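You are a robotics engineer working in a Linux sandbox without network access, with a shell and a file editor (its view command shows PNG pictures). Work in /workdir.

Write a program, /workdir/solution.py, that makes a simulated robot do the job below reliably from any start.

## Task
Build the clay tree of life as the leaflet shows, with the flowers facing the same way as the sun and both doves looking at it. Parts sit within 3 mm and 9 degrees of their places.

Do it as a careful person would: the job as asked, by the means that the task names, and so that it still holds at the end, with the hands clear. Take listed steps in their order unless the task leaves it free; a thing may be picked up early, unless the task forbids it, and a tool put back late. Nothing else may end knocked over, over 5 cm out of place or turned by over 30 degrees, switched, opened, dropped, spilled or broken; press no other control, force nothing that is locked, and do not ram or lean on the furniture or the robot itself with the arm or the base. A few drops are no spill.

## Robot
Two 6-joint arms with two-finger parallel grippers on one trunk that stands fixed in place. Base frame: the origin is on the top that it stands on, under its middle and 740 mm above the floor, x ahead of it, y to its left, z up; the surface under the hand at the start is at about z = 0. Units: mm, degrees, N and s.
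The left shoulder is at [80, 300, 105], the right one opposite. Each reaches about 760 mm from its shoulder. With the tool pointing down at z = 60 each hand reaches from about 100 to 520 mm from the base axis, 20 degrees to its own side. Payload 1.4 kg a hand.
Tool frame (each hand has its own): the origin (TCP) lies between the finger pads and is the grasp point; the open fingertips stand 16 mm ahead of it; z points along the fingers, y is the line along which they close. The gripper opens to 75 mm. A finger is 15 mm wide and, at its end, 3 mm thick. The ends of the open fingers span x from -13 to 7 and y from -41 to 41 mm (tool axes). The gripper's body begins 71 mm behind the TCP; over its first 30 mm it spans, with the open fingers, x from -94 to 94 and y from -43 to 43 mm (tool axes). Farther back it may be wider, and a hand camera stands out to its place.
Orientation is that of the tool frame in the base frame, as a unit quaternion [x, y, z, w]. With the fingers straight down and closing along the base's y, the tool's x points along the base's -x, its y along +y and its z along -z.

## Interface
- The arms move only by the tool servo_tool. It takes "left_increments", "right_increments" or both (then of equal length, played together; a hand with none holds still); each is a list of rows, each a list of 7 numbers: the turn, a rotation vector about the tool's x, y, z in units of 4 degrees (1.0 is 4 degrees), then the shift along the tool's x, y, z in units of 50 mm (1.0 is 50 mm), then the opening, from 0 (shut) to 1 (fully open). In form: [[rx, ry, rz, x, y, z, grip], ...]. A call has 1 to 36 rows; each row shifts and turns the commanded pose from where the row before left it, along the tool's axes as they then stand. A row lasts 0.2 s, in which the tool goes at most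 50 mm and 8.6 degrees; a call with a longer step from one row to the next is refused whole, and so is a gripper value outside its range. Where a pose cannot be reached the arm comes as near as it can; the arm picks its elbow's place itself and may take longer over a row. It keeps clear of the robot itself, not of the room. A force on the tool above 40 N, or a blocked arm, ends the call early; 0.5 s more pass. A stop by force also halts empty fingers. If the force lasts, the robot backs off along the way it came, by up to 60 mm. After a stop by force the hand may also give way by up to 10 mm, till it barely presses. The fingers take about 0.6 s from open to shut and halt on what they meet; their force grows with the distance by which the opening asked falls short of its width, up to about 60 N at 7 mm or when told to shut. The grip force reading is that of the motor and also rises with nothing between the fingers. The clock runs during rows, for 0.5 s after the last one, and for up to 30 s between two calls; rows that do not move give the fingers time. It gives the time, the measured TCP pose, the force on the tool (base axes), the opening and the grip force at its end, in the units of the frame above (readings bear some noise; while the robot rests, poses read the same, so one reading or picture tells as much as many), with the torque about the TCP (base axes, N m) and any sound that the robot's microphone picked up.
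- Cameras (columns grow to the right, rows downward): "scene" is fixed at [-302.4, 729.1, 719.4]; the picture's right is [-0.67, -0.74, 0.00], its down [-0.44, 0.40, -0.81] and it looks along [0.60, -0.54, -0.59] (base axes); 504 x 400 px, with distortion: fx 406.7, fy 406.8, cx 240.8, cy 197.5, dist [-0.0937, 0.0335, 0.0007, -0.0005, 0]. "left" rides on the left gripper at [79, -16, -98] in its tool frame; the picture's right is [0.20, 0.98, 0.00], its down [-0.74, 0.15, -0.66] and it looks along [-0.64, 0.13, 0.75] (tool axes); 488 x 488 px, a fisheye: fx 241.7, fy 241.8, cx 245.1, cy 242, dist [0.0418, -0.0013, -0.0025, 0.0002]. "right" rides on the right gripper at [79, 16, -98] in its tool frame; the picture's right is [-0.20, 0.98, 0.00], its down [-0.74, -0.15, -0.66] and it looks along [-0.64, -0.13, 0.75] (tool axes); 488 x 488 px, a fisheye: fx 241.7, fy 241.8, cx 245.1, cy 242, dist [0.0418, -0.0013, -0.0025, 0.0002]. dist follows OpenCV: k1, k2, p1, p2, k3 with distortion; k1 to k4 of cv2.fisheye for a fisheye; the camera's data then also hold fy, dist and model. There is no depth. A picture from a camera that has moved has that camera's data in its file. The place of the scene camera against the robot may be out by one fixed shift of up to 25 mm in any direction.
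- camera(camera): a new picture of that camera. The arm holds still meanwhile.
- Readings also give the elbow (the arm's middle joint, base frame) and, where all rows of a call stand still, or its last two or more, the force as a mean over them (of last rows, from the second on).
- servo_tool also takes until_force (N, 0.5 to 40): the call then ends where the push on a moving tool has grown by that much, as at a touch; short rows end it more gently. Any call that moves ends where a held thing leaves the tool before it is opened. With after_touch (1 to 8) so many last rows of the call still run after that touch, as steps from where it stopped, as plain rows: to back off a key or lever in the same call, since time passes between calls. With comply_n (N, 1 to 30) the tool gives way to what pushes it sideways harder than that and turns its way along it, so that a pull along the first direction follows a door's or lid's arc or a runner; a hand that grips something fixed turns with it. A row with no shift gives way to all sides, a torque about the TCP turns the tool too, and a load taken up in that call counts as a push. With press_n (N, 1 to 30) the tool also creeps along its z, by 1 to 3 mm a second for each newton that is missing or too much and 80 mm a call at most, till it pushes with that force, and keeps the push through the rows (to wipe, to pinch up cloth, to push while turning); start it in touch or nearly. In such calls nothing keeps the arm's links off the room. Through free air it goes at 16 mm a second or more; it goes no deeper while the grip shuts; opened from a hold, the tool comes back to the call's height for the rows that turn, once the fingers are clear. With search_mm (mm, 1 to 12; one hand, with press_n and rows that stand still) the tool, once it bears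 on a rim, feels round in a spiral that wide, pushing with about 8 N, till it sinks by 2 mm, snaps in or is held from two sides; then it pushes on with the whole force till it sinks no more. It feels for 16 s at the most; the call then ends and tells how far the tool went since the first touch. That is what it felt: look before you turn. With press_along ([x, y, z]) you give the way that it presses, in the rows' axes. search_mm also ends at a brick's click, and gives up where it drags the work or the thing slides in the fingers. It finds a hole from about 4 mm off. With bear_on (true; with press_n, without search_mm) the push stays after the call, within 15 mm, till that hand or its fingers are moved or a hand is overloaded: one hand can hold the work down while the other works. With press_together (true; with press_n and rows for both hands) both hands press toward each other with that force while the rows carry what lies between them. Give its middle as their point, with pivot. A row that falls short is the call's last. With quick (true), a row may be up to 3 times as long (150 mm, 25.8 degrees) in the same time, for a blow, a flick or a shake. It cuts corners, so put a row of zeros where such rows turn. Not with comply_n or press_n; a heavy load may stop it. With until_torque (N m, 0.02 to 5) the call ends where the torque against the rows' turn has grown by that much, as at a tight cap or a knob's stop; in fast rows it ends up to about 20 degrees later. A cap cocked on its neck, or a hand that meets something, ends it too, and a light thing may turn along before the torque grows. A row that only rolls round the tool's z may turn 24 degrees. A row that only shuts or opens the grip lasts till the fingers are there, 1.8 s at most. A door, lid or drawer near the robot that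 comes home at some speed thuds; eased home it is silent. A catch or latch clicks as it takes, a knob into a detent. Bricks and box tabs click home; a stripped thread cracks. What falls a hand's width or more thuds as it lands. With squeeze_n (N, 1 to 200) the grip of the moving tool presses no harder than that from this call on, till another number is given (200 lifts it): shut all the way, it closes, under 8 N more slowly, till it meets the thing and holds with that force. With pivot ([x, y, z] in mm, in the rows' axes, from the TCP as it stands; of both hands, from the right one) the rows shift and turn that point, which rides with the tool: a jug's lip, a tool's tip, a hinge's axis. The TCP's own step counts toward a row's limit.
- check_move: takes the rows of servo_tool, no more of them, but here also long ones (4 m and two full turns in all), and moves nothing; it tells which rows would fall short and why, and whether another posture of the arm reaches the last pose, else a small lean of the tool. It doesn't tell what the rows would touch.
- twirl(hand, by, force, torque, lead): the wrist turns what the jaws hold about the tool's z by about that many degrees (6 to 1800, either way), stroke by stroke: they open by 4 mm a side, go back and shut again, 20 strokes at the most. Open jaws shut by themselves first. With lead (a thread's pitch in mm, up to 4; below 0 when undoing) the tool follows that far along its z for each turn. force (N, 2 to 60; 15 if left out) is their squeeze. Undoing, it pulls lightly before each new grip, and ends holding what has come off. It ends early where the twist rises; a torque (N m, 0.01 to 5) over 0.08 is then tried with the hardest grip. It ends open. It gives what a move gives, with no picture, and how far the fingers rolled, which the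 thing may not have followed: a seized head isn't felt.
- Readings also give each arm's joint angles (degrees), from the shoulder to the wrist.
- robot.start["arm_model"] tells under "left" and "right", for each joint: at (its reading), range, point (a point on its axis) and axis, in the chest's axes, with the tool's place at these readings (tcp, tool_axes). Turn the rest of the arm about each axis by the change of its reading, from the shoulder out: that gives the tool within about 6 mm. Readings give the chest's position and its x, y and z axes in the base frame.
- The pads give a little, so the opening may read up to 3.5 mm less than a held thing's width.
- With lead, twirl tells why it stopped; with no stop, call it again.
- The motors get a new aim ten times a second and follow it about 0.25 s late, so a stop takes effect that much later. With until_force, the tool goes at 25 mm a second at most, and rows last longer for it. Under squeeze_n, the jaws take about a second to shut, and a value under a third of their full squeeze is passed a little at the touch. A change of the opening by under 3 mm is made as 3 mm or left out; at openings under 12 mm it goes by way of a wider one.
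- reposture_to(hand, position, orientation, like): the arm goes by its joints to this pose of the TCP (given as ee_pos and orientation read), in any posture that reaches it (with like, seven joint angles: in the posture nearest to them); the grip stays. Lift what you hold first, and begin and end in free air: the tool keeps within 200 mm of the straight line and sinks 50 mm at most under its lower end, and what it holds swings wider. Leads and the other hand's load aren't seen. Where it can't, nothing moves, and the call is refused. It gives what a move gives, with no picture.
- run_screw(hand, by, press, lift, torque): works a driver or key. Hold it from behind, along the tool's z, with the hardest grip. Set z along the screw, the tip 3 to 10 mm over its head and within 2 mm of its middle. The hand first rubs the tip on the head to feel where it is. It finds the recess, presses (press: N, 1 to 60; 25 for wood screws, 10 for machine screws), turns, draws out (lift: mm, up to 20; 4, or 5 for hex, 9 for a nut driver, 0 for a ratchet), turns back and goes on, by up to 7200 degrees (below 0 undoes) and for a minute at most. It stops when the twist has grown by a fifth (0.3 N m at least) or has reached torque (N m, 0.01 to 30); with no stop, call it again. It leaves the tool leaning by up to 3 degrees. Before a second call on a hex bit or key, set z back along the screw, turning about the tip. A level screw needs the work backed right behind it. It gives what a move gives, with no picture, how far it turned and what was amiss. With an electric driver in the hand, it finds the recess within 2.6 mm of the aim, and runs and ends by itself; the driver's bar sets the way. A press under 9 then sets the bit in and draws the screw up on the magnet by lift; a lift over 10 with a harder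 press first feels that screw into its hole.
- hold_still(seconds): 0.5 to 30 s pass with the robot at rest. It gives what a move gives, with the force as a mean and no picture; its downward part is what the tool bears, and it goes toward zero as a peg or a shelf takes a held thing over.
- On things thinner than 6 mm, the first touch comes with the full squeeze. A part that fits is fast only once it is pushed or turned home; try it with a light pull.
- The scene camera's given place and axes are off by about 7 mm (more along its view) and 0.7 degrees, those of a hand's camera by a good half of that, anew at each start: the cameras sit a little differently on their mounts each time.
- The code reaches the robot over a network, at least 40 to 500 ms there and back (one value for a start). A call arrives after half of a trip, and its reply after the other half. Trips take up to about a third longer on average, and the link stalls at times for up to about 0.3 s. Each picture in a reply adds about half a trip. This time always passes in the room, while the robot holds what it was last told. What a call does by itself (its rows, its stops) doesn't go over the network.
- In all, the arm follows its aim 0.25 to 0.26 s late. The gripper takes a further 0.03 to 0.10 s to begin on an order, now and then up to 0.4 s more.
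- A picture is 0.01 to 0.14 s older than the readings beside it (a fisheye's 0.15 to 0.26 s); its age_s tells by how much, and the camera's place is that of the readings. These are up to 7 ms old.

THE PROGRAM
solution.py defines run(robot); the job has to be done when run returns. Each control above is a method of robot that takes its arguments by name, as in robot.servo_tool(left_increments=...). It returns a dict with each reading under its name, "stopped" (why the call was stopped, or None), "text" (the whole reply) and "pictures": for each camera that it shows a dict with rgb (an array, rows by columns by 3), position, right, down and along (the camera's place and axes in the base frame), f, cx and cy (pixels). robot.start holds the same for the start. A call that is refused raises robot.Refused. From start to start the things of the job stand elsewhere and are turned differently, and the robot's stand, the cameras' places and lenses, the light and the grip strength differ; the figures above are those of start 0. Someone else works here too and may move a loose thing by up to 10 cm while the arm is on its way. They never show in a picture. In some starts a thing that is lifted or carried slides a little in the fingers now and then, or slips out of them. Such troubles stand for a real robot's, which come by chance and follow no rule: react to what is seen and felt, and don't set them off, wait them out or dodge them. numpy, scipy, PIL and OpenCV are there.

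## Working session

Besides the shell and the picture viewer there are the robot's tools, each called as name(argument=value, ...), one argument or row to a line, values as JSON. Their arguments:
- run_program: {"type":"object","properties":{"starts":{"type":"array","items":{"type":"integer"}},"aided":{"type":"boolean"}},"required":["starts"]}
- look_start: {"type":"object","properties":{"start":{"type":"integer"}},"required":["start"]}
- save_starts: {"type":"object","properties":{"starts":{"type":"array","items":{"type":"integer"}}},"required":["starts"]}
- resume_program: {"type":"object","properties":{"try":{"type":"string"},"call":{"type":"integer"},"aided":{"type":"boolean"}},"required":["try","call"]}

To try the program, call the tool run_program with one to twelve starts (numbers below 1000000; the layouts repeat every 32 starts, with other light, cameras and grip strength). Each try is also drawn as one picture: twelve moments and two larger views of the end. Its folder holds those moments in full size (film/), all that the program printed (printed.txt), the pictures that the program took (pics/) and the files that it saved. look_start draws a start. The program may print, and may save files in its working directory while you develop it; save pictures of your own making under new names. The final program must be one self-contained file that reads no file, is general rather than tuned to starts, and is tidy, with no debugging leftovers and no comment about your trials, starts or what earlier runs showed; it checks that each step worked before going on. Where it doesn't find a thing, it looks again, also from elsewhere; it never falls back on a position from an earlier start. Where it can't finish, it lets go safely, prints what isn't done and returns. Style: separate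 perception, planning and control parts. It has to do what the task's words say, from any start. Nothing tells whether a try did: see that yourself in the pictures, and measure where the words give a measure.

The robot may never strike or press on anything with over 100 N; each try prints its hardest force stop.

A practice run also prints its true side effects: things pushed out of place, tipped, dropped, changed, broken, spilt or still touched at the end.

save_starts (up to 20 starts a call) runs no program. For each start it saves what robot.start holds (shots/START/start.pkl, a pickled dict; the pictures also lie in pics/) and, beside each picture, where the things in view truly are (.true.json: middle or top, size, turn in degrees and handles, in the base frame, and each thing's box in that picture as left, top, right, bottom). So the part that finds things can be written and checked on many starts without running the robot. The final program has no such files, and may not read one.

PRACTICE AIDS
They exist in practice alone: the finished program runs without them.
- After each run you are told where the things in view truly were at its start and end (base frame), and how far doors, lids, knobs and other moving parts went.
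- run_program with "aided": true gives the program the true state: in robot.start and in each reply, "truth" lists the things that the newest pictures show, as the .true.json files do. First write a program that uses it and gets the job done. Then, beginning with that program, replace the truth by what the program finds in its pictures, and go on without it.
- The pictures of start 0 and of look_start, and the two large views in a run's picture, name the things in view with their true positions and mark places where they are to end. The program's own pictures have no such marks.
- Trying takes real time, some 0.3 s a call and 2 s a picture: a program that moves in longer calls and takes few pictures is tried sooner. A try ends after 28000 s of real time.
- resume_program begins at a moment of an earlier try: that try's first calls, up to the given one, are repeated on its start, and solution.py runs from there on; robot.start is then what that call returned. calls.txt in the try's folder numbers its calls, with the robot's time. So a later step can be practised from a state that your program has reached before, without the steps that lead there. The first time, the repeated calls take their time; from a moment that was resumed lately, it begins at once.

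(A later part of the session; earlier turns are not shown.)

```bash
cd /workdir && cat src/f_control.py
```

```text
# ======================================================================
# Control
# ======================================================================

class Trouble(Exception):
    """A step didn't go as meant."""


class Blocked(Trouble):
    """The arm could not get to a pose."""


class Lost(Trouble):
    """A part has left the fingers or its place."""


def tool_reading(reply, side):
    return pose(reply[side + '_ee_pos'], Rotation.from_quat(reply[side + '_orientation']).as_matrix())


class Arm:
    """Moves one arm. `command` is the pose that it is told; soft joints let it fall behind on contact."""
    SQUEEZE = 45

    def __init__(self, robot, side, belief, planner):
        self.robot, self.side, self.belief, self.planner = robot, side, belief, planner
        self.opening = 75.0
        self._note(robot.start)
        self.command = self.reading

    def _note(self, reply):
        self.reading, self.width = tool_reading(reply, self.side), reply[self.side + '_grip_width']
        self.belief.read(self.side, self.reading)

    def play(self, poses, stride=20.0, rests=1, **options):
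        """Commands a series of poses. Returns False if one of them was out of reach."""
        rows, grip = [], self.opening / 75
        for goal in poses:
            mm, degrees = gap_between(self.command, goal)
            for left in range(int(max(mm / stride, degrees / min(6, stride))) + 1, 0, -1):
                step = twist_between(self.command, goal) / left
                rows.append([*(np.degrees(step[3:]) / 4).tolist(), *(step[:3] / 50).tolist(), grip])
                self.command = nudge(self.command, step)
        rows += [[0.0] * 6 + [grip]] * rests
        for first in range(0, len(rows), 36):
            reply = self.robot.servo_tool(**{self.side + '_increments': rows[first:first + 36]}, **options)
            self._note(reply)
            if reply['stopped'] or 'out of reach' in reply['text']:
                self.command = self.reading
                if reply['stopped']:
                    raise Blocked('the arm was stopped')
                return False
        return True

    def steer(self, tool, stride=2.0, **options):
        """Commands a true pose, whether or not the tool can follow."""
        return self.play([self.belief.reading_for(self.side, tool)], stride, **options)

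    def press(self, tool, point, newtons):
        """Commands a true pose together with a push straight down at a point of the tool."""
        reading = self.belief.reading_for(self.side, tool)
        return self.play([self.belief.arms[self.side].loaded(reading, point, np.array([0, 0, -newtons]))], 1.5)

    def reach(self, tool, within=2.0, stride=10.0, **options):
        """Goes straight to a true pose through free air."""
        for _ in range(4):
            self.command = self.reading
            if not self.steer(tool, stride, rests=2, **options):
                raise Blocked('a pose is out of reach')
            mm, degrees = gap_between(self.belief.pose(self.side), tool)
            if mm < within and degrees < within:
                return
        if mm > 6:
            raise Blocked('the arm fell short')

    def travel(self, tool):
        """Goes to a true pose round whatever is in the way."""
        for slack in (0.03, 0.08, 0.16):
            route = self.planner.route(self.side, tool, max(self.width, self.opening), slack)
            if route is None:
                raise Blocked('there is no clear way')
            self.command = self.reading
            if self.play(route, 30, rests=2) and np.all(np.less(gap_between(self.reading, route[-1]), (25, 10))):
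                return
        raise Blocked('the arm fell short')

    def rise(self, height, stride=6.0):
        self.command = self.reading
        self.play([shift(z=height) @ self.reading], stride, rests=2)

    def open(self, width):
        self.opening = float(width)
        self.play([], rests=3)

    def shut(self):
        self.opening = 0.0
        self.play([], rests=7, squeeze_n=self.SQUEEZE)

    def park(self):
        rest = self.planner.rest(self.side)
        if gap_between(self.belief.pose(self.side), rest)[0] > 30:
            self.travel(rest)


class Scout:
    """Takes pictures and moves the cameras to where they are needed."""

    def __init__(self, robot, arms, planner):
        self.robot, self.arms, self.planner, self.belief = robot, arms, planner, planner.belief
        self.eyes = Eyes(self.belief)
        for side, arm in arms.items():
            self.eyes.absorb(side, robot.start['pictures'][side], arm.width)

    def snap(self, arm, focus=()):
        data = self.robot.camera(camera=arm.side)['pictures'][arm.side]
        return self.eyes.absorb(arm.side, data, arm.width, focus)

    def look(self, arm, *focus):
        """Takes a picture and follows up parts that have been moved. Tells whether those in focus show."""
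        for name in self.snap(arm, focus):
            if self.belief.parent[name] is None:
                self.eyes.find(name, self.belief.kind[name], self.belief.pose(name)[:2, 3], 130)
        return all(name in self.eyes.fits for name in focus)

    def tour(self, arm, poses):
        """Stops at those of the poses that the arm can get to."""
        for tool in poses:
            if self.planner.is_clear(arm.side, tool):
                with suppress(Blocked):
                    arm.travel(tool)
                    yield

    def survey(self):
        """Sweeps the table until every part has been seen from two places."""
        for first, last in ((0, 4), (4, 6), (6, 8), (8, 10)):
            for side, arm in self.arms.items():
                if side in self.eyes.unsure_sides():
                    for other in self.arms.values():
                        if other is not arm:
                            other.park()
                    for _ in self.tour(arm, self.planner.lookouts(side)[first:last]):
                        self.snap(arm)
                        self.eyes.discover()
        self.eyes.keep_best()
        self.eyes.square_apples()
        if not self.belief.only('foot'):
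            raise Trouble('the foot was not found')
        self.planner.note_table()

    def seek(self, arm, name):
        """Looks for a standing part from other places. Tells whether it was found."""
        kind, last = self.belief.kind[name], self.belief.pose(name)
        return any(self.look(arm, name) or self.eyes.find(name, kind, last[:2, 3], 200)
                   for _ in self.tour(arm, self.planner.viewpoints(arm.side, transform(last, kind.middle), 5)))

    def inspect(self, arm):
        """Looks the tree over. Gives the parts that are missing from it."""
        foot = self.belief.only('foot')
        parts = self.belief.borne_by(foot)
        self.eyes.votes.update(dict.fromkeys(parts, 0))
        for _ in self.tour(arm, self.planner.viewpoints(arm.side, transform(self.belief.pose(foot), (0, 0, 120)), 3)):
            self.snap(arm)
        return [name for name in parts if self.eyes.votes[name] < -1]


class Carrier:
    """Takes one part with one arm and sets it into a place.

    A path is a function that gives the part's pose for a height of its tip above the first touch.
    """
    ROCKING = spread(0.2, (0.8, 0.8, 1))

    def __init__(self, arm, scout, plan):
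        self.arm, self.scout, self.plan, self.belief, self.planner = arm, scout, plan, arm.belief, arm.planner
        self.name, self.kind, self.width = plan.name, self.belief.kind[plan.name], None

    def holding(self):
        return self.belief.held_by(self.arm.side) == self.name

    def pick(self):
        arm, name, grip = self.arm, self.name, self.plan.grip
        planned = self.belief.pose(name)
        arm.opening = opening_for(grip)
        arm.travel(shift(z=40) @ planned @ self.plan.hold)
        for height in (20, 0, 0):
            seen = self.scout.look(arm, name)
            if not seen or max(gap_between(planned, self.belief.pose(name))) > 10:
                arm.rise(max(0, (planned @ self.plan.hold)[2, 3] + 40 - self.belief.pose(arm.side)[2, 3]))
                raise Lost(f'the {self.kind.name} was not where it had been')
            goal = shift(z=height) @ self.belief.pose(name) @ self.plan.hold
            if gap_between(self.belief.pose(arm.side), goal)[0] > 1.5:
                arm.reach(goal, 1.5 if height else 1.0, 5)
        arm.shut()
        if abs(arm.width + 1.5 - grip.width) > 4.5:
            arm.open(opening_for(grip))
            arm.rise(40)
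            raise Trouble(f'the grip on the {self.kind.name} missed')
        self.scout.snap(arm)
        self.scout.eyes.memorise(name)
        self.belief.take(arm.side, name, grip)
        self.width = arm.width
        arm.rise(32, 4)
        self.watch()

    def watch(self):
        """Looks at the held part and at what is near it."""
        if self.arm.width < min(self.width - 5, 0.6 * self.width):
            self.belief.forget(self.name)
            self.arm.open(opening_for(self.plan.grip))
            raise Lost(f'the {self.kind.name} has slipped out')
        self.scout.look(self.arm, self.name)

    def tool_for(self, part):
        return part @ inverse(self.belief.local[self.name])

    def height(self, path):
        """How far the part's tip is above where path(0) would have it."""
        tip = (0, 0, self.kind.tip)
        return (transform(self.belief.pose(self.name), tip) - transform(path(0), tip))[2]

    def approach(self, place, path, height):
        """Carries the part to its place, which may have been moved meanwhile."""
        holder, foot = self.belief.only(place.holder), self.belief.only('foot')
        for _ in range(4):
            planned = path(height)
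            self.arm.travel(self.tool_for(planned))
            self.watch()
            if holder and not {holder, foot} & set(self.scout.eyes.fits):
                self.scout.seek(self.arm, foot)
            elif max(gap_between(planned, path(height))) < 10:
                return
        raise Trouble(f'the place for the {self.kind.name} was not found')

    def line_up(self, path, height, within):
        """Brings the part onto a path, which each picture refines."""
        for _ in range(3):
            self.arm.reach(self.tool_for(path(height)), within, 6)
            self.watch()
            if gap_between(self.tool_for(path(height)), self.belief.pose(self.arm.side))[0] < within + 0.4:
                return

    def lower(self, path, heights, give):
        """Lowers the part along a path. Tells whether it came to bear on something.

        The first height lies in free air, where the step takes up the joints' friction.
        """
        arm = self.arm
        arm.command = arm.reading
        arm.steer(self.tool_for(path(heights[0])))
        arm.command = arm.reading
        for height in heights[1:]:
            arm.steer(self.tool_for(path(height)), 2.5)
            if self.height(path) > height + give:
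                return True
        return False

    def bear(self, path, newtons):
        """Pushes the part down along a path from where it is. Gives the way that it went."""
        height = self.height(path)
        tip = transform(self.belief.local[self.name], (0, 0, self.kind.tip))
        self.arm.press(self.tool_for(path(height)), tip, newtons)
        return height - self.height(path)

    def withdraw(self, path, height):
        self.arm.steer(self.tool_for(path(height)), 4)

    def watch_touching(self, place):
        """Looks while the part bears on its holder, which rocks a little under it."""
        self.rock(place)
        self.watch()

    def rock(self, place):
        if place.holder:
            holder = self.belief.only(place.holder)
            self.belief.loosen(holder, self.ROCKING if self.belief.parent[holder] else spread((0.5, 0.5, 0.1), (0.1, 0.1, 0.5)))

    def sight_line(self, place):
        """The part's origin and the camera's ray to it, in the frame of its seat."""
        to_seat = inverse(self.planner.seat(place))
        origin, eye = ((to_seat @ self.belief.pose(name))[:3, 3] for name in (self.name, self.arm.side + ' camera'))
        return origin, unit(origin - eye)

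    def push_home(self, place, path):
        """Pushes until the part sinks no more, eases off and looks. Gives the way that is left to its seat.

        The way is taken where the line of sight meets the seat's axis; it is endless if the part met nothing.
        """
        newtons, bottom = 4, -place.depth
        while newtons < 9:
            if self.height(path) < bottom - 8:
                return np.inf
            if self.bear(path, newtons) < 0.6:
                newtons += 2 if self.height(path) > bottom else 4
        self.bear(path, 0.5)
        self.watch_touching(place)
        origin, ray = self.sight_line(place)
        self.rock(place)
        x, y, left = origin - ray * (origin[:2] @ ray[:2]) / (ray[:2] @ ray[:2] + 0.1)
        return left if np.hypot(x, y) < 4 and left > -5 else np.inf

    def feel_rim(self, place, spin, sign):
        """Rests the tip beside its hole, which tells how far it is from the camera."""
        ray = self.sight_line(place)[1]
        beside = 4.5 * sign * unit([-ray[1], ray[0]])
        path = partial(self.planner.poised, place, spin, offset=beside)
        self.line_up(path, 8, 1.2)
        if self.lower(path, np.arange(5, -10, -1.5), 1.5):
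            self.bear(path, 2)
            along = np.r_[2.5 * unit(transform(inverse(self.belief.pose(self.name)),
                                               self.belief.pose(self.arm.side + ' camera')[:3, 3])), 0, 0, 0]
            self.belief.loosen(self.name, np.outer(along, along) + spread((0, 0, 2), 0))
            self.watch_touching(place)
            self.belief.touch(self.name, self.belief.only(place.holder), place.local[2, 3] + self.kind.tip + place.depth)
            self.rock(place)
        self.withdraw(path, 7)

    def dip(self, place, spin, corner, farther):
        """Lowers the leaning peg, so that one corner dips into the hole and is drawn to the hole's corner.

        The aim is so much farther from the camera. Gives the upright path that it ends on.
        """
        away = farther * unit(self.sight_line(place)[1][:2])

        def path(aside=-OFFSET, tilt=TILT):
            return partial(self.planner.poised, place, spin, offset=away + aside * corner, tilt=tilt * corner)

        self.line_up(path(), 5.5, 1.2)
        if self.lower(path(), (2.5, 0, -1.2, -2.4, -3.6, -4.8), 1.2):
            self.bear(path(), 3)
            caught, sank, aside = max(self.height(path()) - 2.5, -4.5), 0, -OFFSET
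            while self.height(path()) > caught and aside < 10:
                aside += 2.5 * (sank < 0.6)
                sank = self.bear(path(aside), 3)
            self.bear(path(aside / 2, TILT / 2), 3)
        self.bear(path(0, 0), 2)
        return path(0, 0)

    def plug(self, place, spin):
        """Sets a peg into its hole, so deep that it can be let go. Gives the way that is left."""
        upright = partial(self.planner.poised, place, spin)
        corners = self.planner.corners(self.arm.side, place, spin, self.arm.width)
        self.approach(place, partial(upright, offset=-OFFSET * corners[0], tilt=TILT * corners[0]), 25)
        for attempt, farther in enumerate((0, 0, 2.5, -2.5, 0, 4.5, -4.5, 0)):
            with suppress(Blocked):
                if not farther and (attempt or self.belief.tip_doubt(self.name) > 1.6):
                    self.feel_rim(place, spin, (-1) ** attempt)
                left = self.push_home(place, self.dip(place, spin, corners[attempt % len(corners)], farther))
                if left < min(4 + attempt, 7):
                    return left
            self.withdraw(upright, 7)
        raise Trouble(f'the {self.kind.name} would not go in')

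    def thread(self, place, spin):
        """Slides the part down the post. Gives the way that is left."""
        centred = partial(self.planner.poised, place, spin)
        self.approach(place, centred, 12)
        for attempt in range(16):
            spiral = min(0.9 * np.sqrt(attempt // 2), 2.4) * np.array([np.cos(2.4 * attempt), np.sin(2.4 * attempt)])
            aimed = partial(centred, offset=spiral)
            self.line_up(aimed, 5, 0.8)
            if not self.lower(aimed, (2, -1, -3, -5, -8), 2.0) or self.bear(aimed, 3) + self.bear(aimed, 3) > 3:
                break
            self.withdraw(aimed, 6)
        else:
            raise Trouble(f'the {self.kind.name} would not go onto the post')
        for _ in range(5):
            while self.height(centred) > 5 - place.depth:
                self.watch()
                height = self.height(centred)
                if self.lower(centred, np.linspace(height - 1.5, max(height - 48, 2 - place.depth), 6), 3.0):
                    break
            left = self.push_home(place, centred)
            if left < 4:
                return left
            self.withdraw(centred, self.height(centred) + 4)
        self.withdraw(centred, 12)
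        raise Trouble(f'the {self.kind.name} sticks on the post')

    def release(self, place, spin, left):
        """Lets the part go and lifts the hand off it. Tells whether it sits right."""
        arm, local = self.arm, place.local @ turn(z=0 if self.kind.period else spin)
        arm.open(opening_for(self.plan.grip))
        self.belief.put(self.name, None, self.belief.only(place.holder), local,
                        spread((0.4, 0.4, max(0.6, left)), (1, 1, 2)))
        arm.rise(30, 5)
        if not (self.scout.look(arm, self.name) or self.find_again()):
            self.belief.forget(self.name)
            raise Lost(f'the {self.kind.name} did not stay in its place')
        mm, degrees = gap_between(local, self.belief.local[self.name])
        return mm < 2.5 and degrees < 7

    def find_again(self):
        """Looks at the part that has been let go from farther off, allowing for more play."""
        self.belief.loosen(self.name, self.belief.jolt(self.name))
        middle = transform(self.belief.pose(self.name), self.kind.middle)
        return any(self.scout.look(self.arm, self.name)
                   for _ in self.scout.tour(self.arm, self.planner.viewpoints(self.arm.side, middle, 3)))

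    def set_in(self, place):
        """Sets the held part into its place; one that doesn't sit right is taken out and set in anew."""
        for spin in (self.plan.spin, 0, 0):
            if not self.holding():
                self.pick()
            left = (self.plug if self.kind.stem else self.thread)(place, spin)
            if self.release(place, spin, left):
                return True
        return False

    def set_down(self, place, spin):
        """Lowers the part until it stands."""
        path = partial(self.planner.poised, place, spin)
        self.approach(place, path, 12)
        self.lower(path, np.arange(8, -place.depth - 6, -2), 2.0)

    def put_back(self, place):
        """Returns the held part to its board."""
        with suppress(Blocked):
            self.withdraw(lambda height: shift(z=height) @ self.belief.pose(self.name), 20)
        try:
            (self.plug if self.kind.stem else self.set_down)(place, 0)
        except Lost:
            raise
        except Trouble:
            self.set_down(place, 0)
        self.arm.open(opening_for(self.plan.grip))
        self.belief.put(self.name, None, None, place.local, spread((1.5, 1.5, 0.4), (0.4, 0.4, 2)))
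        self.arm.rise(40, 5)


class Builder:
    """Carries out the leaflet's steps."""

    def __init__(self, robot):
        self.robot, start, sides = robot, robot.start, ('left', 'right')
        self.belief = Belief({side: Kinematics(start, side) for side in sides},
                             {side: inverse(tool_reading(start, side)) @ camera_pose(start['pictures'][side])
                              for side in sides})
        self.planner = Planner(self.belief)
        self.arms = {side: Arm(robot, side, self.belief, self.planner) for side in sides}
        self.scout = Scout(robot, self.arms, self.planner)
        self.busy = self.arms['right']

    def fill(self, place):
        """Fetches a part and sets it into its place, by another grip if one fails."""
        kind, trouble = KINDS[place.kind], None
        for _ in range(6):
            plan = self.planner.choose(place, self.belief.laid_out(kind))
            if plan is None:
                trouble = trouble or Trouble(f'no {kind.name} can be brought to its place')
                break
            self.busy = self.arms[plan.side]
            for arm in self.arms.values():
                if arm is not self.busy:
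                    arm.park()
            carrier, origin = Carrier(self.busy, self.scout, plan), self.belief.pose(plan.name)
            try:
                carrier.pick()
                if not carrier.set_in(place):
                    print(f'The {kind.name} does not sit quite right.')
                return
            except Trouble as caught:
                trouble = caught
                self.recover(carrier, place, origin, trouble)
                if plan.name in self.belief.borne_by(self.belief.only('foot')):
                    break
        raise trouble

    def recover(self, carrier, place, origin, trouble):
        """Frees the hand and makes ready for another go."""
        plan = carrier.plan
        if carrier.holding():
            self.planner.shun(plan.side, self.planner.seat(place) @ turn(z=plan.spin) @ plan.hold)
            carrier.put_back(home(carrier.kind, origin))
        elif isinstance(trouble, Lost):
            self.scout.eyes.doubt('left' if origin[1, 3] > 0 else 'right')
            self.scout.survey()
        else:
            self.planner.shun(plan.side, origin @ plan.hold)

    def build(self):
        todo = leaflet()
        try:
            self.scout.survey()
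            while todo:
                self.fill(todo[0])
                del todo[0]
            missing = self.scout.inspect(self.busy)
            if missing:
                print('Not seen on the tree:', ', '.join(missing))
        except (Trouble, self.robot.Refused) as trouble:
            print(f'Stopped, since {trouble}. Not done:', ', '.join(place.kind for place in todo))
        for arm in self.arms.values():
            with suppress(Blocked):
                arm.park()


def run(robot):
    Builder(robot).build()
```

```bash
cd /workdir && cat src/a_base.py src/b_shapes.py
```

```text
"""Builds the clay tree of life with two arms.

Parts of the program:
  geometry    poses and the shapes of the parts and of the gripper
  perception  fits those shapes to the pictures of the hand cameras
  planning    arm kinematics, clearances, grips, viewpoints and paths
  control     arm motion, picking, inserting and the leaflet's steps

Poses are 4 x 4 matrices in mm. A part's own frame has z up, its origin under
its hub or collar, and its faces toward x and -x.
"""
import copy
from collections import namedtuple
from contextlib import suppress
from functools import lru_cache, partial
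from itertools import product, takewhile

import cv2
import numpy as np
from scipy.optimize import least_squares
from scipy.spatial import cKDTree
from scipy.spatial.transform import Rotation


# ======================================================================
# Geometry
# ======================================================================

def rotation(vector):
    return cv2.Rodrigues(np.asarray(vector, float))[0]


def rotvec(matrix):
    return Rotation.from_matrix(matrix[:3, :3]).as_rotvec()


def pose(position=(0, 0, 0), axes=None):
    out = np.eye(4)
    out[:3, 3] = position
    if axes is not None:
        out[:3, :3] = axes
    return out


def shift(x=0.0, y=0.0, z=0.0):
    return pose((x, y, z))


def turn(x=0.0, y=0.0, z=0.0):
    """A turn given as a rotation vector in degrees."""
    return pose(axes=rotation(np.radians([x, y, z])))


def inverse(a):
    return pose(-a[:3, :3].T @ a[:3, 3], a[:3, :3].T)


def transform(a, points):
    return np.asarray(points) @ a[:3, :3].T + a[:3, 3]


def nudge(a, twist):
    """Shifts (mm) and turns (radians) a pose along its own axes."""
    return a @ pose(twist[:3], rotation(twist[3:]))


def twist_between(a, b):
    step = inverse(a) @ b
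    return np.r_[step[:3, 3], rotvec(step)]


def gap_between(a, b):
    """Distance in mm and angle in degrees between two poses."""
    twist = twist_between(a, b)
    return np.linalg.norm(twist[:3]), np.degrees(np.linalg.norm(twist[3:]))


def blend(a, b, share):
    return nudge(a, share * twist_between(a, b))


def adjoint(a):
    """Carries a twist from a frame to the one in which that frame's pose is given."""
    out = np.kron(np.eye(2), a[:3, :3])
    out[:3, 3:] = np.cross(a[:3, 3], a[:3, :3].T).T
    return out


def spread(mm, degrees):
    """The covariance of a twist, from its deviations along and about the axes."""
    return np.diag(np.r_[np.broadcast_to(mm, 3), np.radians(np.broadcast_to(degrees, 3))] ** 2)


def heading(a):
    return np.degrees(np.arctan2(a[1, 0] - a[0, 1], a[0, 0] + a[1, 1]))


def lean(a):
    return np.degrees(np.arccos(np.clip(a[2, 2], -1, 1)))


def wrap(angle, period=360.0):
    return (angle + period / 2) % period - period / 2


def unit(vector):
    vector = np.asarray(vector, float)
    return vector / (np.linalg.norm(vector, axis=-1, keepdims=True) + 1e-12)


def tool_down(yaw=0.0, pitch=0.0, roll=0.0):
    """Fingers down; pitch swings them away from the camera, roll to its left."""
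    return turn(z=yaw) @ turn(x=roll) @ turn(y=-pitch) @ np.diag([-1.0, 1, -1, 1])


(WOOD, GREY, BLUE, GREEN, TEAL, PURPLE, ORANGE, YELLOW, PINK, RED, WHITE, WAX,
 CREAM, STEEL, HOLE, VAGUE) = range(16)


class Mesh:
    """Closed skins of quads, each skin stretched over a stack of rings."""

    def __init__(self, skins):
        points, quads, paint, edges, sides = [], [], [], [], []
        first_point = first_quad = 0
        for rings, colours in skins:
            rings = np.array(rings, float)
            count, size = rings.shape[:2]
            node = first_point + np.arange(count * size).reshape(count, size)
            face = first_quad + np.arange((count - 1) * size).reshape(count - 1, size)
            after = np.roll(node, -1, 1)
            corners = np.stack([node[:-1], after[:-1], after[1:], node[1:]], -1).reshape(-1, 4)
            flat = rings.reshape(-1, 3)
            local = flat[corners - first_point] - flat.mean(0)
            outward = np.cross(local[:, 2] - local[:, 0], local[:, 3] - local[:, 1])
            if np.sum(outward * local.mean(1)) < 0:
                corners = corners[:, ::-1]
            points.append(flat)
            quads.append(corners)
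            paint.append(np.repeat(np.broadcast_to(colours, count - 1), size))
            edges += [np.c_[node[:-1].ravel(), node[1:].ravel()],
                      np.c_[node[1:-1].ravel(), after[1:-1].ravel()]]
            sides += [np.c_[face.ravel(), np.roll(face, 1, 1).ravel()],
                      np.c_[face[:-1].ravel(), face[1:].ravel()]]
            first_point += count * size
            first_quad += (count - 1) * size
        self.points, self.quads = np.vstack(points), np.vstack(quads)
        self.paint = np.concatenate(paint)
        self.edges, self.sides = np.vstack(edges), np.vstack(sides)
        corners = self.points[self.quads]
        normals = np.cross(corners[:, 2] - corners[:, 0], corners[:, 3] - corners[:, 1])
        self.areas = np.linalg.norm(normals, axis=1) / 2
        self.normals, self.middles = unit(normals), corners.mean(1)
        one, two = self.sides.T
        self.marked = ((self.paint[one] != self.paint[two])
                       | (np.sum(self.normals[one] * self.normals[two], 1) < 0.5))

    def sample(self, count, weights):
        """Random surface points and the quads that they lie on."""
        rng = np.random.default_rng(0)
        quads = rng.choice(len(self.quads), count, p=weights / weights.sum())
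        a, b, c, d = self.points[self.quads[quads]].transpose(1, 0, 2)
        u, v = rng.random((2, count, 1))
        return (a + u * (b - a)) * (1 - v) + (d + u * (c - d)) * v, quads

    def cloud(self, spacing):
        """Points spread evenly over the surface."""
        points = np.vstack([self.points, self.sample(int(6 * self.areas.sum() / spacing ** 2), self.areas)[0]])
        return points[np.unique(np.round(points / spacing), axis=0, return_index=True)[1]]


def lathe(profile, colours, at=np.eye(4), size=24):
    """A skin about z from (radius, z) rings; a negative radius is a square's half width."""
    angle = np.linspace(0, 2 * np.pi, size, endpoint=False) + np.pi / 4
    circle = np.c_[np.cos(angle), np.sin(angle)]
    square = circle / np.abs(circle).max(1, keepdims=True)
    rings = [np.c_[circle * r if r >= 0 else square * -r, np.full(size, z)] for r, z in profile]
    return transform(at, rings), colours


def slab(outline, thickness, colour, bevel=0.8):
    """A bevelled skin with a star-shaped (y, z) outline."""
    outline = np.asarray(outline, float)
    middle = outline.mean(0)
    inset = outline - bevel * unit(outline - middle)
    half = thickness / 2
    layers = [(-half, outline * 0 + middle), (-half, inset), (bevel - half, outline),
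              (half - bevel, outline), (half, inset), (half, outline * 0 + middle)]
    return [np.c_[np.full(len(ring), x), ring] for x, ring in layers], colour


def branch(path, radius, colour, at):
    """A round skin along a path of (y, z) points."""
    path = np.c_[np.zeros(len(path)), path]
    across = np.cross(unit(np.gradient(path, axis=0)), [1.0, 0, 0])
    angle = np.linspace(0, 2 * np.pi, 12, endpoint=False)[:, None]
    rings = [p + radius * (np.cos(angle) * [1, 0, 0] + np.sin(angle) * a)
             for p, a in zip(path, across)]
    return transform(at, [rings[0] * 0 + path[0], *rings, rings[0] * 0 + path[-1]]), colour


def rosette(petals, reach, petal_radius, height, phase, size):
    """The outline of a ring of round petals."""
    angle = np.linspace(0, 2 * np.pi, size, endpoint=False)
    off = wrap(angle, 2 * np.pi / petals)
    radius = reach * np.cos(off) + np.sqrt(np.maximum(petal_radius ** 2 - (reach * np.sin(off)) ** 2, 0))
    angle = angle + np.radians(phase)
    return np.c_[radius * np.sin(angle), height + radius * np.cos(angle)]


def spot(radius, colour, at):
    return lathe([(0, -0.4), (radius, -0.4), (radius, 0.15), (0, 0.15)], colour, at, 16)


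FOOT_TOP, POST_TOP, HUB, BEAD, SUN, SLAB, PEG = 34.2, 170.0, 26.0, 32.0, 52.2, 10.8, 13.7
SOCKET_TOP, SOCKET_SEAT, CUP_TOP, CUP_FLOOR, BOUGH_BOARD, FIGURE_BOARD = 32.3, 32.9, 48.0, 33.3, 9.0, 22.0
LONG_ARM, SHORT_ARM, CUP_ARM, TEAL_ARM, CROWN_ARM = 80.1, 62.1, 123.2, (31.1, 52.1), 54.2


def socket(x, y):
    return lathe([(0, 11.2), (7.3, 11.2), (9.4, 14), (9.4, SOCKET_TOP), (-3.3, SOCKET_TOP), (-3.3, 17), (0, 17)],
                 [YELLOW] * 4 + [HOLE] * 2, shift(x, y))


def hub(colour):
    return lathe([(-5.3, 0), (17.8, 0), (17.8, HUB), (-5.3, HUB), (-5.3, 0)], [colour] * 3 + [HOLE], size=32)


def twig(x, y, colour):
    reach = np.hypot(x, y)
    path = [(15, 6.5), (reach / 2, 6.5), (reach - 10, 6.5), (reach - 3.5, 5.5), (reach, 15)]
    return branch(path, 6.2, colour, turn(z=np.degrees(np.arctan2(-x, y))))


def faces(radius, colour, thickness, height):
    return [spot(radius, colour, shift(k * thickness / 2, 0, height) @ turn(y=k * 90)) for k in (1, -1)]


def foot_skins():
    dots = [spot(7.8, (WHITE, YELLOW, PINK)[k % 3], turn(z=-15 - 30 * k) @ shift(60.95, 0, 19.6) @ turn(y=28.6))
            for k in range(12)]
    shaft = [(-5.0, z) for z in np.linspace(FOOT_TOP - 0.5, POST_TOP - 1.5, 10)]
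    return [lathe([(0, 0), (72, 0), (72, 13.5), (49.3, 25.9), (18, FOOT_TOP), (0, FOOT_TOP)], BLUE, size=48),
            lathe([(0, FOOT_TOP - 0.5), *shaft, (-3.9, POST_TOP), (0, POST_TOP)], STEEL, size=4), *dots]


def green_skins():
    skins = [hub(GREEN)]
    path = [(y, 6.4) for y in (15, 35, 55, 75, 95, 108)] + [(120.5, 12.5), (123.2, 17.8), (123.2, 33)]
    cup = [(0, 31.5), (7, 31.5), (12, 32), (12, CUP_TOP), (7.5, CUP_TOP), (7.5, CUP_FLOOR), (0, CUP_FLOOR)]
    for k in (1, -1):
        skins += [socket(0, k * LONG_ARM), socket(k * SHORT_ARM, 0), twig(k * SHORT_ARM, 0, GREEN),
                  lathe(cup, PINK, shift(0, k * CUP_ARM)), branch(path, 6.2, GREEN, turn(z=90 - 90 * k))]
    return skins


def teal_skins():
    ends = [(a * TEAL_ARM[0], b * TEAL_ARM[1]) for a in (1, -1) for b in (1, -1)]
    return [hub(TEAL)] + [socket(*end) for end in ends] + [twig(*end, TEAL) for end in ends]


def crown_skins():
    cap = lathe([(0, 24), (-5.3, 24), (-5.3, 0), (18, 0), (18, HUB), (0, HUB)], [HOLE] * 2 + [PURPLE] * 3, size=32)
    sun = [slab(rosette(12, 21.15, 3.9, SUN, 0, 72), SLAB, YELLOW), *faces(12.8, ORANGE, SLAB, SUN)]
    ends = (CROWN_ARM, -CROWN_ARM)
    return [cap] + sun + [socket(0, y) for y in ends] + [twig(0, y, PURPLE) for y in ends]


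def bead_skins():
    return [lathe([(7.8, 0), (16.1, 0), (19.3, 6), (19.7, 16), (19.3, 26), (16.1, BEAD), (7.8, BEAD), (7.8, 0)],
                  [ORANGE] * 6 + [HOLE], size=32)]


def collar():
    return lathe([(0, 0), (7.5, 0), (7.5, 2.9), (5.2, 6.8), (0, 6.8)], GREEN)


def flower_skins(colour):
    return [collar(), slab(rosette(8, 9.7, 5.95, 20.9, 0, 64), SLAB, colour),
            *faces(6.35, WHITE, SLAB + 0.8, 20.9), *faces(3.2, ORANGE, SLAB + 2, 20.9)]


def apple_skins():
    return [collar(), lathe([(0, 7.6), (9.25, 7.6), (12, 10.3), (14.5, 18.1), (13.55, 26), (8.9, 31.3), (0, 30.3)], RED)]


def dove_skins():
    angle = np.linspace(0, 2 * np.pi, 16, endpoint=False)
    body = [(-9.6, 6.4), (-13.6, 12.1), (-14.7, 22.6), (0.9, 22), (11.6, 21.8), (10.9, 9.4), (8.4, 6.7)]
    return [collar(), slab(body, SLAB, WHITE),
            slab(np.c_[6.6 * np.cos(angle) - 11.1, 6.6 * np.sin(angle) + 26.9], SLAB, WHITE),
            slab([(7, 21.2), (18, 33.5), (24.2, 24.2), (12.5, 13.8)], 8.2, BLUE),
            slab([(-17.3, 30), (-24, 26.9), (-18.7, 25.7)], 5, ORANGE, 0.2)]


def candle_skins(lowest, chamfer):
    shaft = [(7, z) for z in np.linspace(lowest + chamfer, 67.9, 6)]
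    return [lathe([(0, lowest), (7 - chamfer, lowest), *shaft, (0, 73.3)], [WAX] * 7 + [CREAM])]


def peg():
    return lathe([(0, -PEG), (-2, -PEG), (-3, 1 - PEG), (-3, 0.5), (0, 0.5)], STEEL, size=4)


def block(x, y, z, colour):
    ring = np.array([(x[0], y[0]), (x[1], y[0]), (x[1], y[1]), (x[0], y[1])], float)
    middle = ring * 0 + ring.mean(0)
    layers = [(middle, z[0]), (ring, z[0]), (ring, z[1]), (middle, z[1])]
    return [np.c_[flat, np.full(4, height)] for flat, height in layers], colour


def finger_skins(width):
    """Both fingers in the tool's frame; only their lower halves are matched to pictures."""
    skins = []
    for k in (1, -1):
        rings = [np.array([(7, k * (width / 2 + inner), z), (7, k * (width / 2 + outer), z),
                           (back, k * (width / 2 + inner + 2), z), (back, k * (width / 2 + inner), z)])
                 for z, back, outer, inner in ((16.1, -5.3, 2.8, -0.3), (-10, -26.3, 7.4, 0), (-30, -47.8, 15.4, 2.2),
                                               (-46, -75, 23, 2), (-60, -88, 24, 2))]
        fine = [a + (b - a) * share for a, b in zip(rings, rings[1:]) for share in (0.5, 1)]
        ends = [ring * 0 + ring.mean(0) for ring in (rings[0], rings[-1])]
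        skins.append(([ends[0], rings[0], *fine, ends[1]], [GREY] * 6 + [VAGUE] * 4))
    return skins


def palm_skins(width):
    reach = max(48, width / 2 + 24)
    return [block((-92, 6), (-reach, reach), (-84, -56), VAGUE),
            lathe([(0, -84), (30, -84), (30, -200), (0, -200)], VAGUE, shift(-44))]


def lens_skins(mount):
    """The hand camera and its stalk in the tool's frame."""
    cube = block((-12, 12), (-12, 12), (-24, 0), VAGUE)
    root, end = np.array([-15.0, 0, -118]), transform(mount, [0, 0, -12])
    along = unit(end - root)
    aside = unit(np.cross(along, [0, 0, 1.0]))
    stalk = lathe([(0, 0), (5, 0), (5, np.linalg.norm(end - root)), (0, np.linalg.norm(end - root))], VAGUE,
                  pose(root, np.c_[aside, np.cross(along, aside), along]), 8)
    return [(transform(mount, cube[0]), VAGUE), stalk]


Grip = namedtuple('Grip', 'point width contact yaws pitches reach best', defaults=[25])
Key = namedtuple('Key', 'paint height radius edges', defaults=[0.6])


class Kind:
    """A kind of part.

    key       the patch of paint by which it is spotted, and the share of its edges that must match
    rest      the height of its origin where it is laid out
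    period    the turn about z that leaves it as it was; 0 if it is round
    stem      how far its peg or end sinks into its place
    """

    def __init__(self, name, skins, key, rest, period, grips, stem=0.0, loose=None):
        self.name, self.key, self.rest, self.period = name, key, rest, period
        self.grips, self.stem = grips, stem
        self.standing, self.loose = Mesh(skins), Mesh(loose or skins)
        self.tip = self.loose.points[:, 2].min()
        self.cloud, self.sparse = self.loose.cloud(3.0), self.loose.cloud(7.0)
        self.middle = (self.standing.points.min(0) + self.standing.points.max(0)) / 2
        self.radius = np.linalg.norm(self.standing.points - self.middle, axis=1).max()
        self.girth = np.median(np.ptp(self.standing.points, axis=0))


def figure(name, skins, key, period, grip):
    return Kind(name, skins, key, FIGURE_BOARD, period, [grip], PEG, skins + [peg()])


def all_kinds():
    around, across = range(-180, 180, 15), (90, -90)
    steep, slanted = range(-30, 30, 5), range(10, 55, 5)

    def by_socket(x, y):
        yaw = np.degrees(np.arctan2(y, x))
        return Grip((x, y, 27), 18.8, 'line', (yaw - 90, yaw + 90), slanted, 8)

    flowers = [figure(name + ' flower', flower_skins(paint), Key(paint, 24, 9), 180,
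                      Grip((0, 0, 23), SLAB, 'flat', across, slanted, 5))
               for name, paint in (('pink', PINK), ('yellow', YELLOW), ('blue', BLUE))]
    kinds = flowers + [
        figure('apple', apple_skins(), Key(RED, 20, 12), 90, Grip((0, 0, 19), 29, 'point', around, slanted, 6)),
        figure('dove', dove_skins(), Key(WHITE, 20, 8), 360, Grip((0, -1, 19), SLAB, 'flat', across, slanted, 7)),
        Kind('candle', candle_skins(17, 0.1), Key(CREAM, 70, 6, 0.77), 5.0, 0, [Grip((0, 0, 56), 14, 'line', around, slanted, 5)],
             CUP_TOP - CUP_FLOOR, loose=candle_skins(0, 2.2)),
        Kind('foot', foot_skins(), Key(BLUE, 26, 45), 0.0, 90, []),
        Kind('green bough', green_skins(), Key(GREEN, 18, 16), BOUGH_BOARD, 180,
             [by_socket(k * SHORT_ARM, 0) for k in (1, -1)]),
        Kind('teal bough', teal_skins(), Key(TEAL, 18, 16), BOUGH_BOARD, 180,
             [by_socket(a * TEAL_ARM[0], b * TEAL_ARM[1]) for a in (1, -1) for b in (1, -1)]),
        Kind('bead', bead_skins(), Key(ORANGE, 20, 17), BOUGH_BOARD, 0,
             [Grip((0, 0, 20), 39.4, 'point', around, steep, 9, 0)]),
        Kind('crown', crown_skins(), Key(PURPLE, 16, 14), BOUGH_BOARD, 180,
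             [Grip((0, 0, SUN + 4), SLAB, 'flat', across, slanted, 4),
              Grip((0, 0, SUN), 50, 'line', (0, 180), slanted, 6)])]
    return {kind.name: kind for kind in kinds}


KINDS = all_kinds()
SUPPLY = {'foot': 1, 'green bough': 1, 'teal bough': 1, 'crown': 1, 'bead': 2, 'pink flower': 2, 'yellow flower': 2,
          'blue flower': 2, 'apple': 2, 'dove': 2, 'candle': 2}


@lru_cache(None)
def hand_mesh(width):
    return Mesh(finger_skins(width) + palm_skins(width))
```

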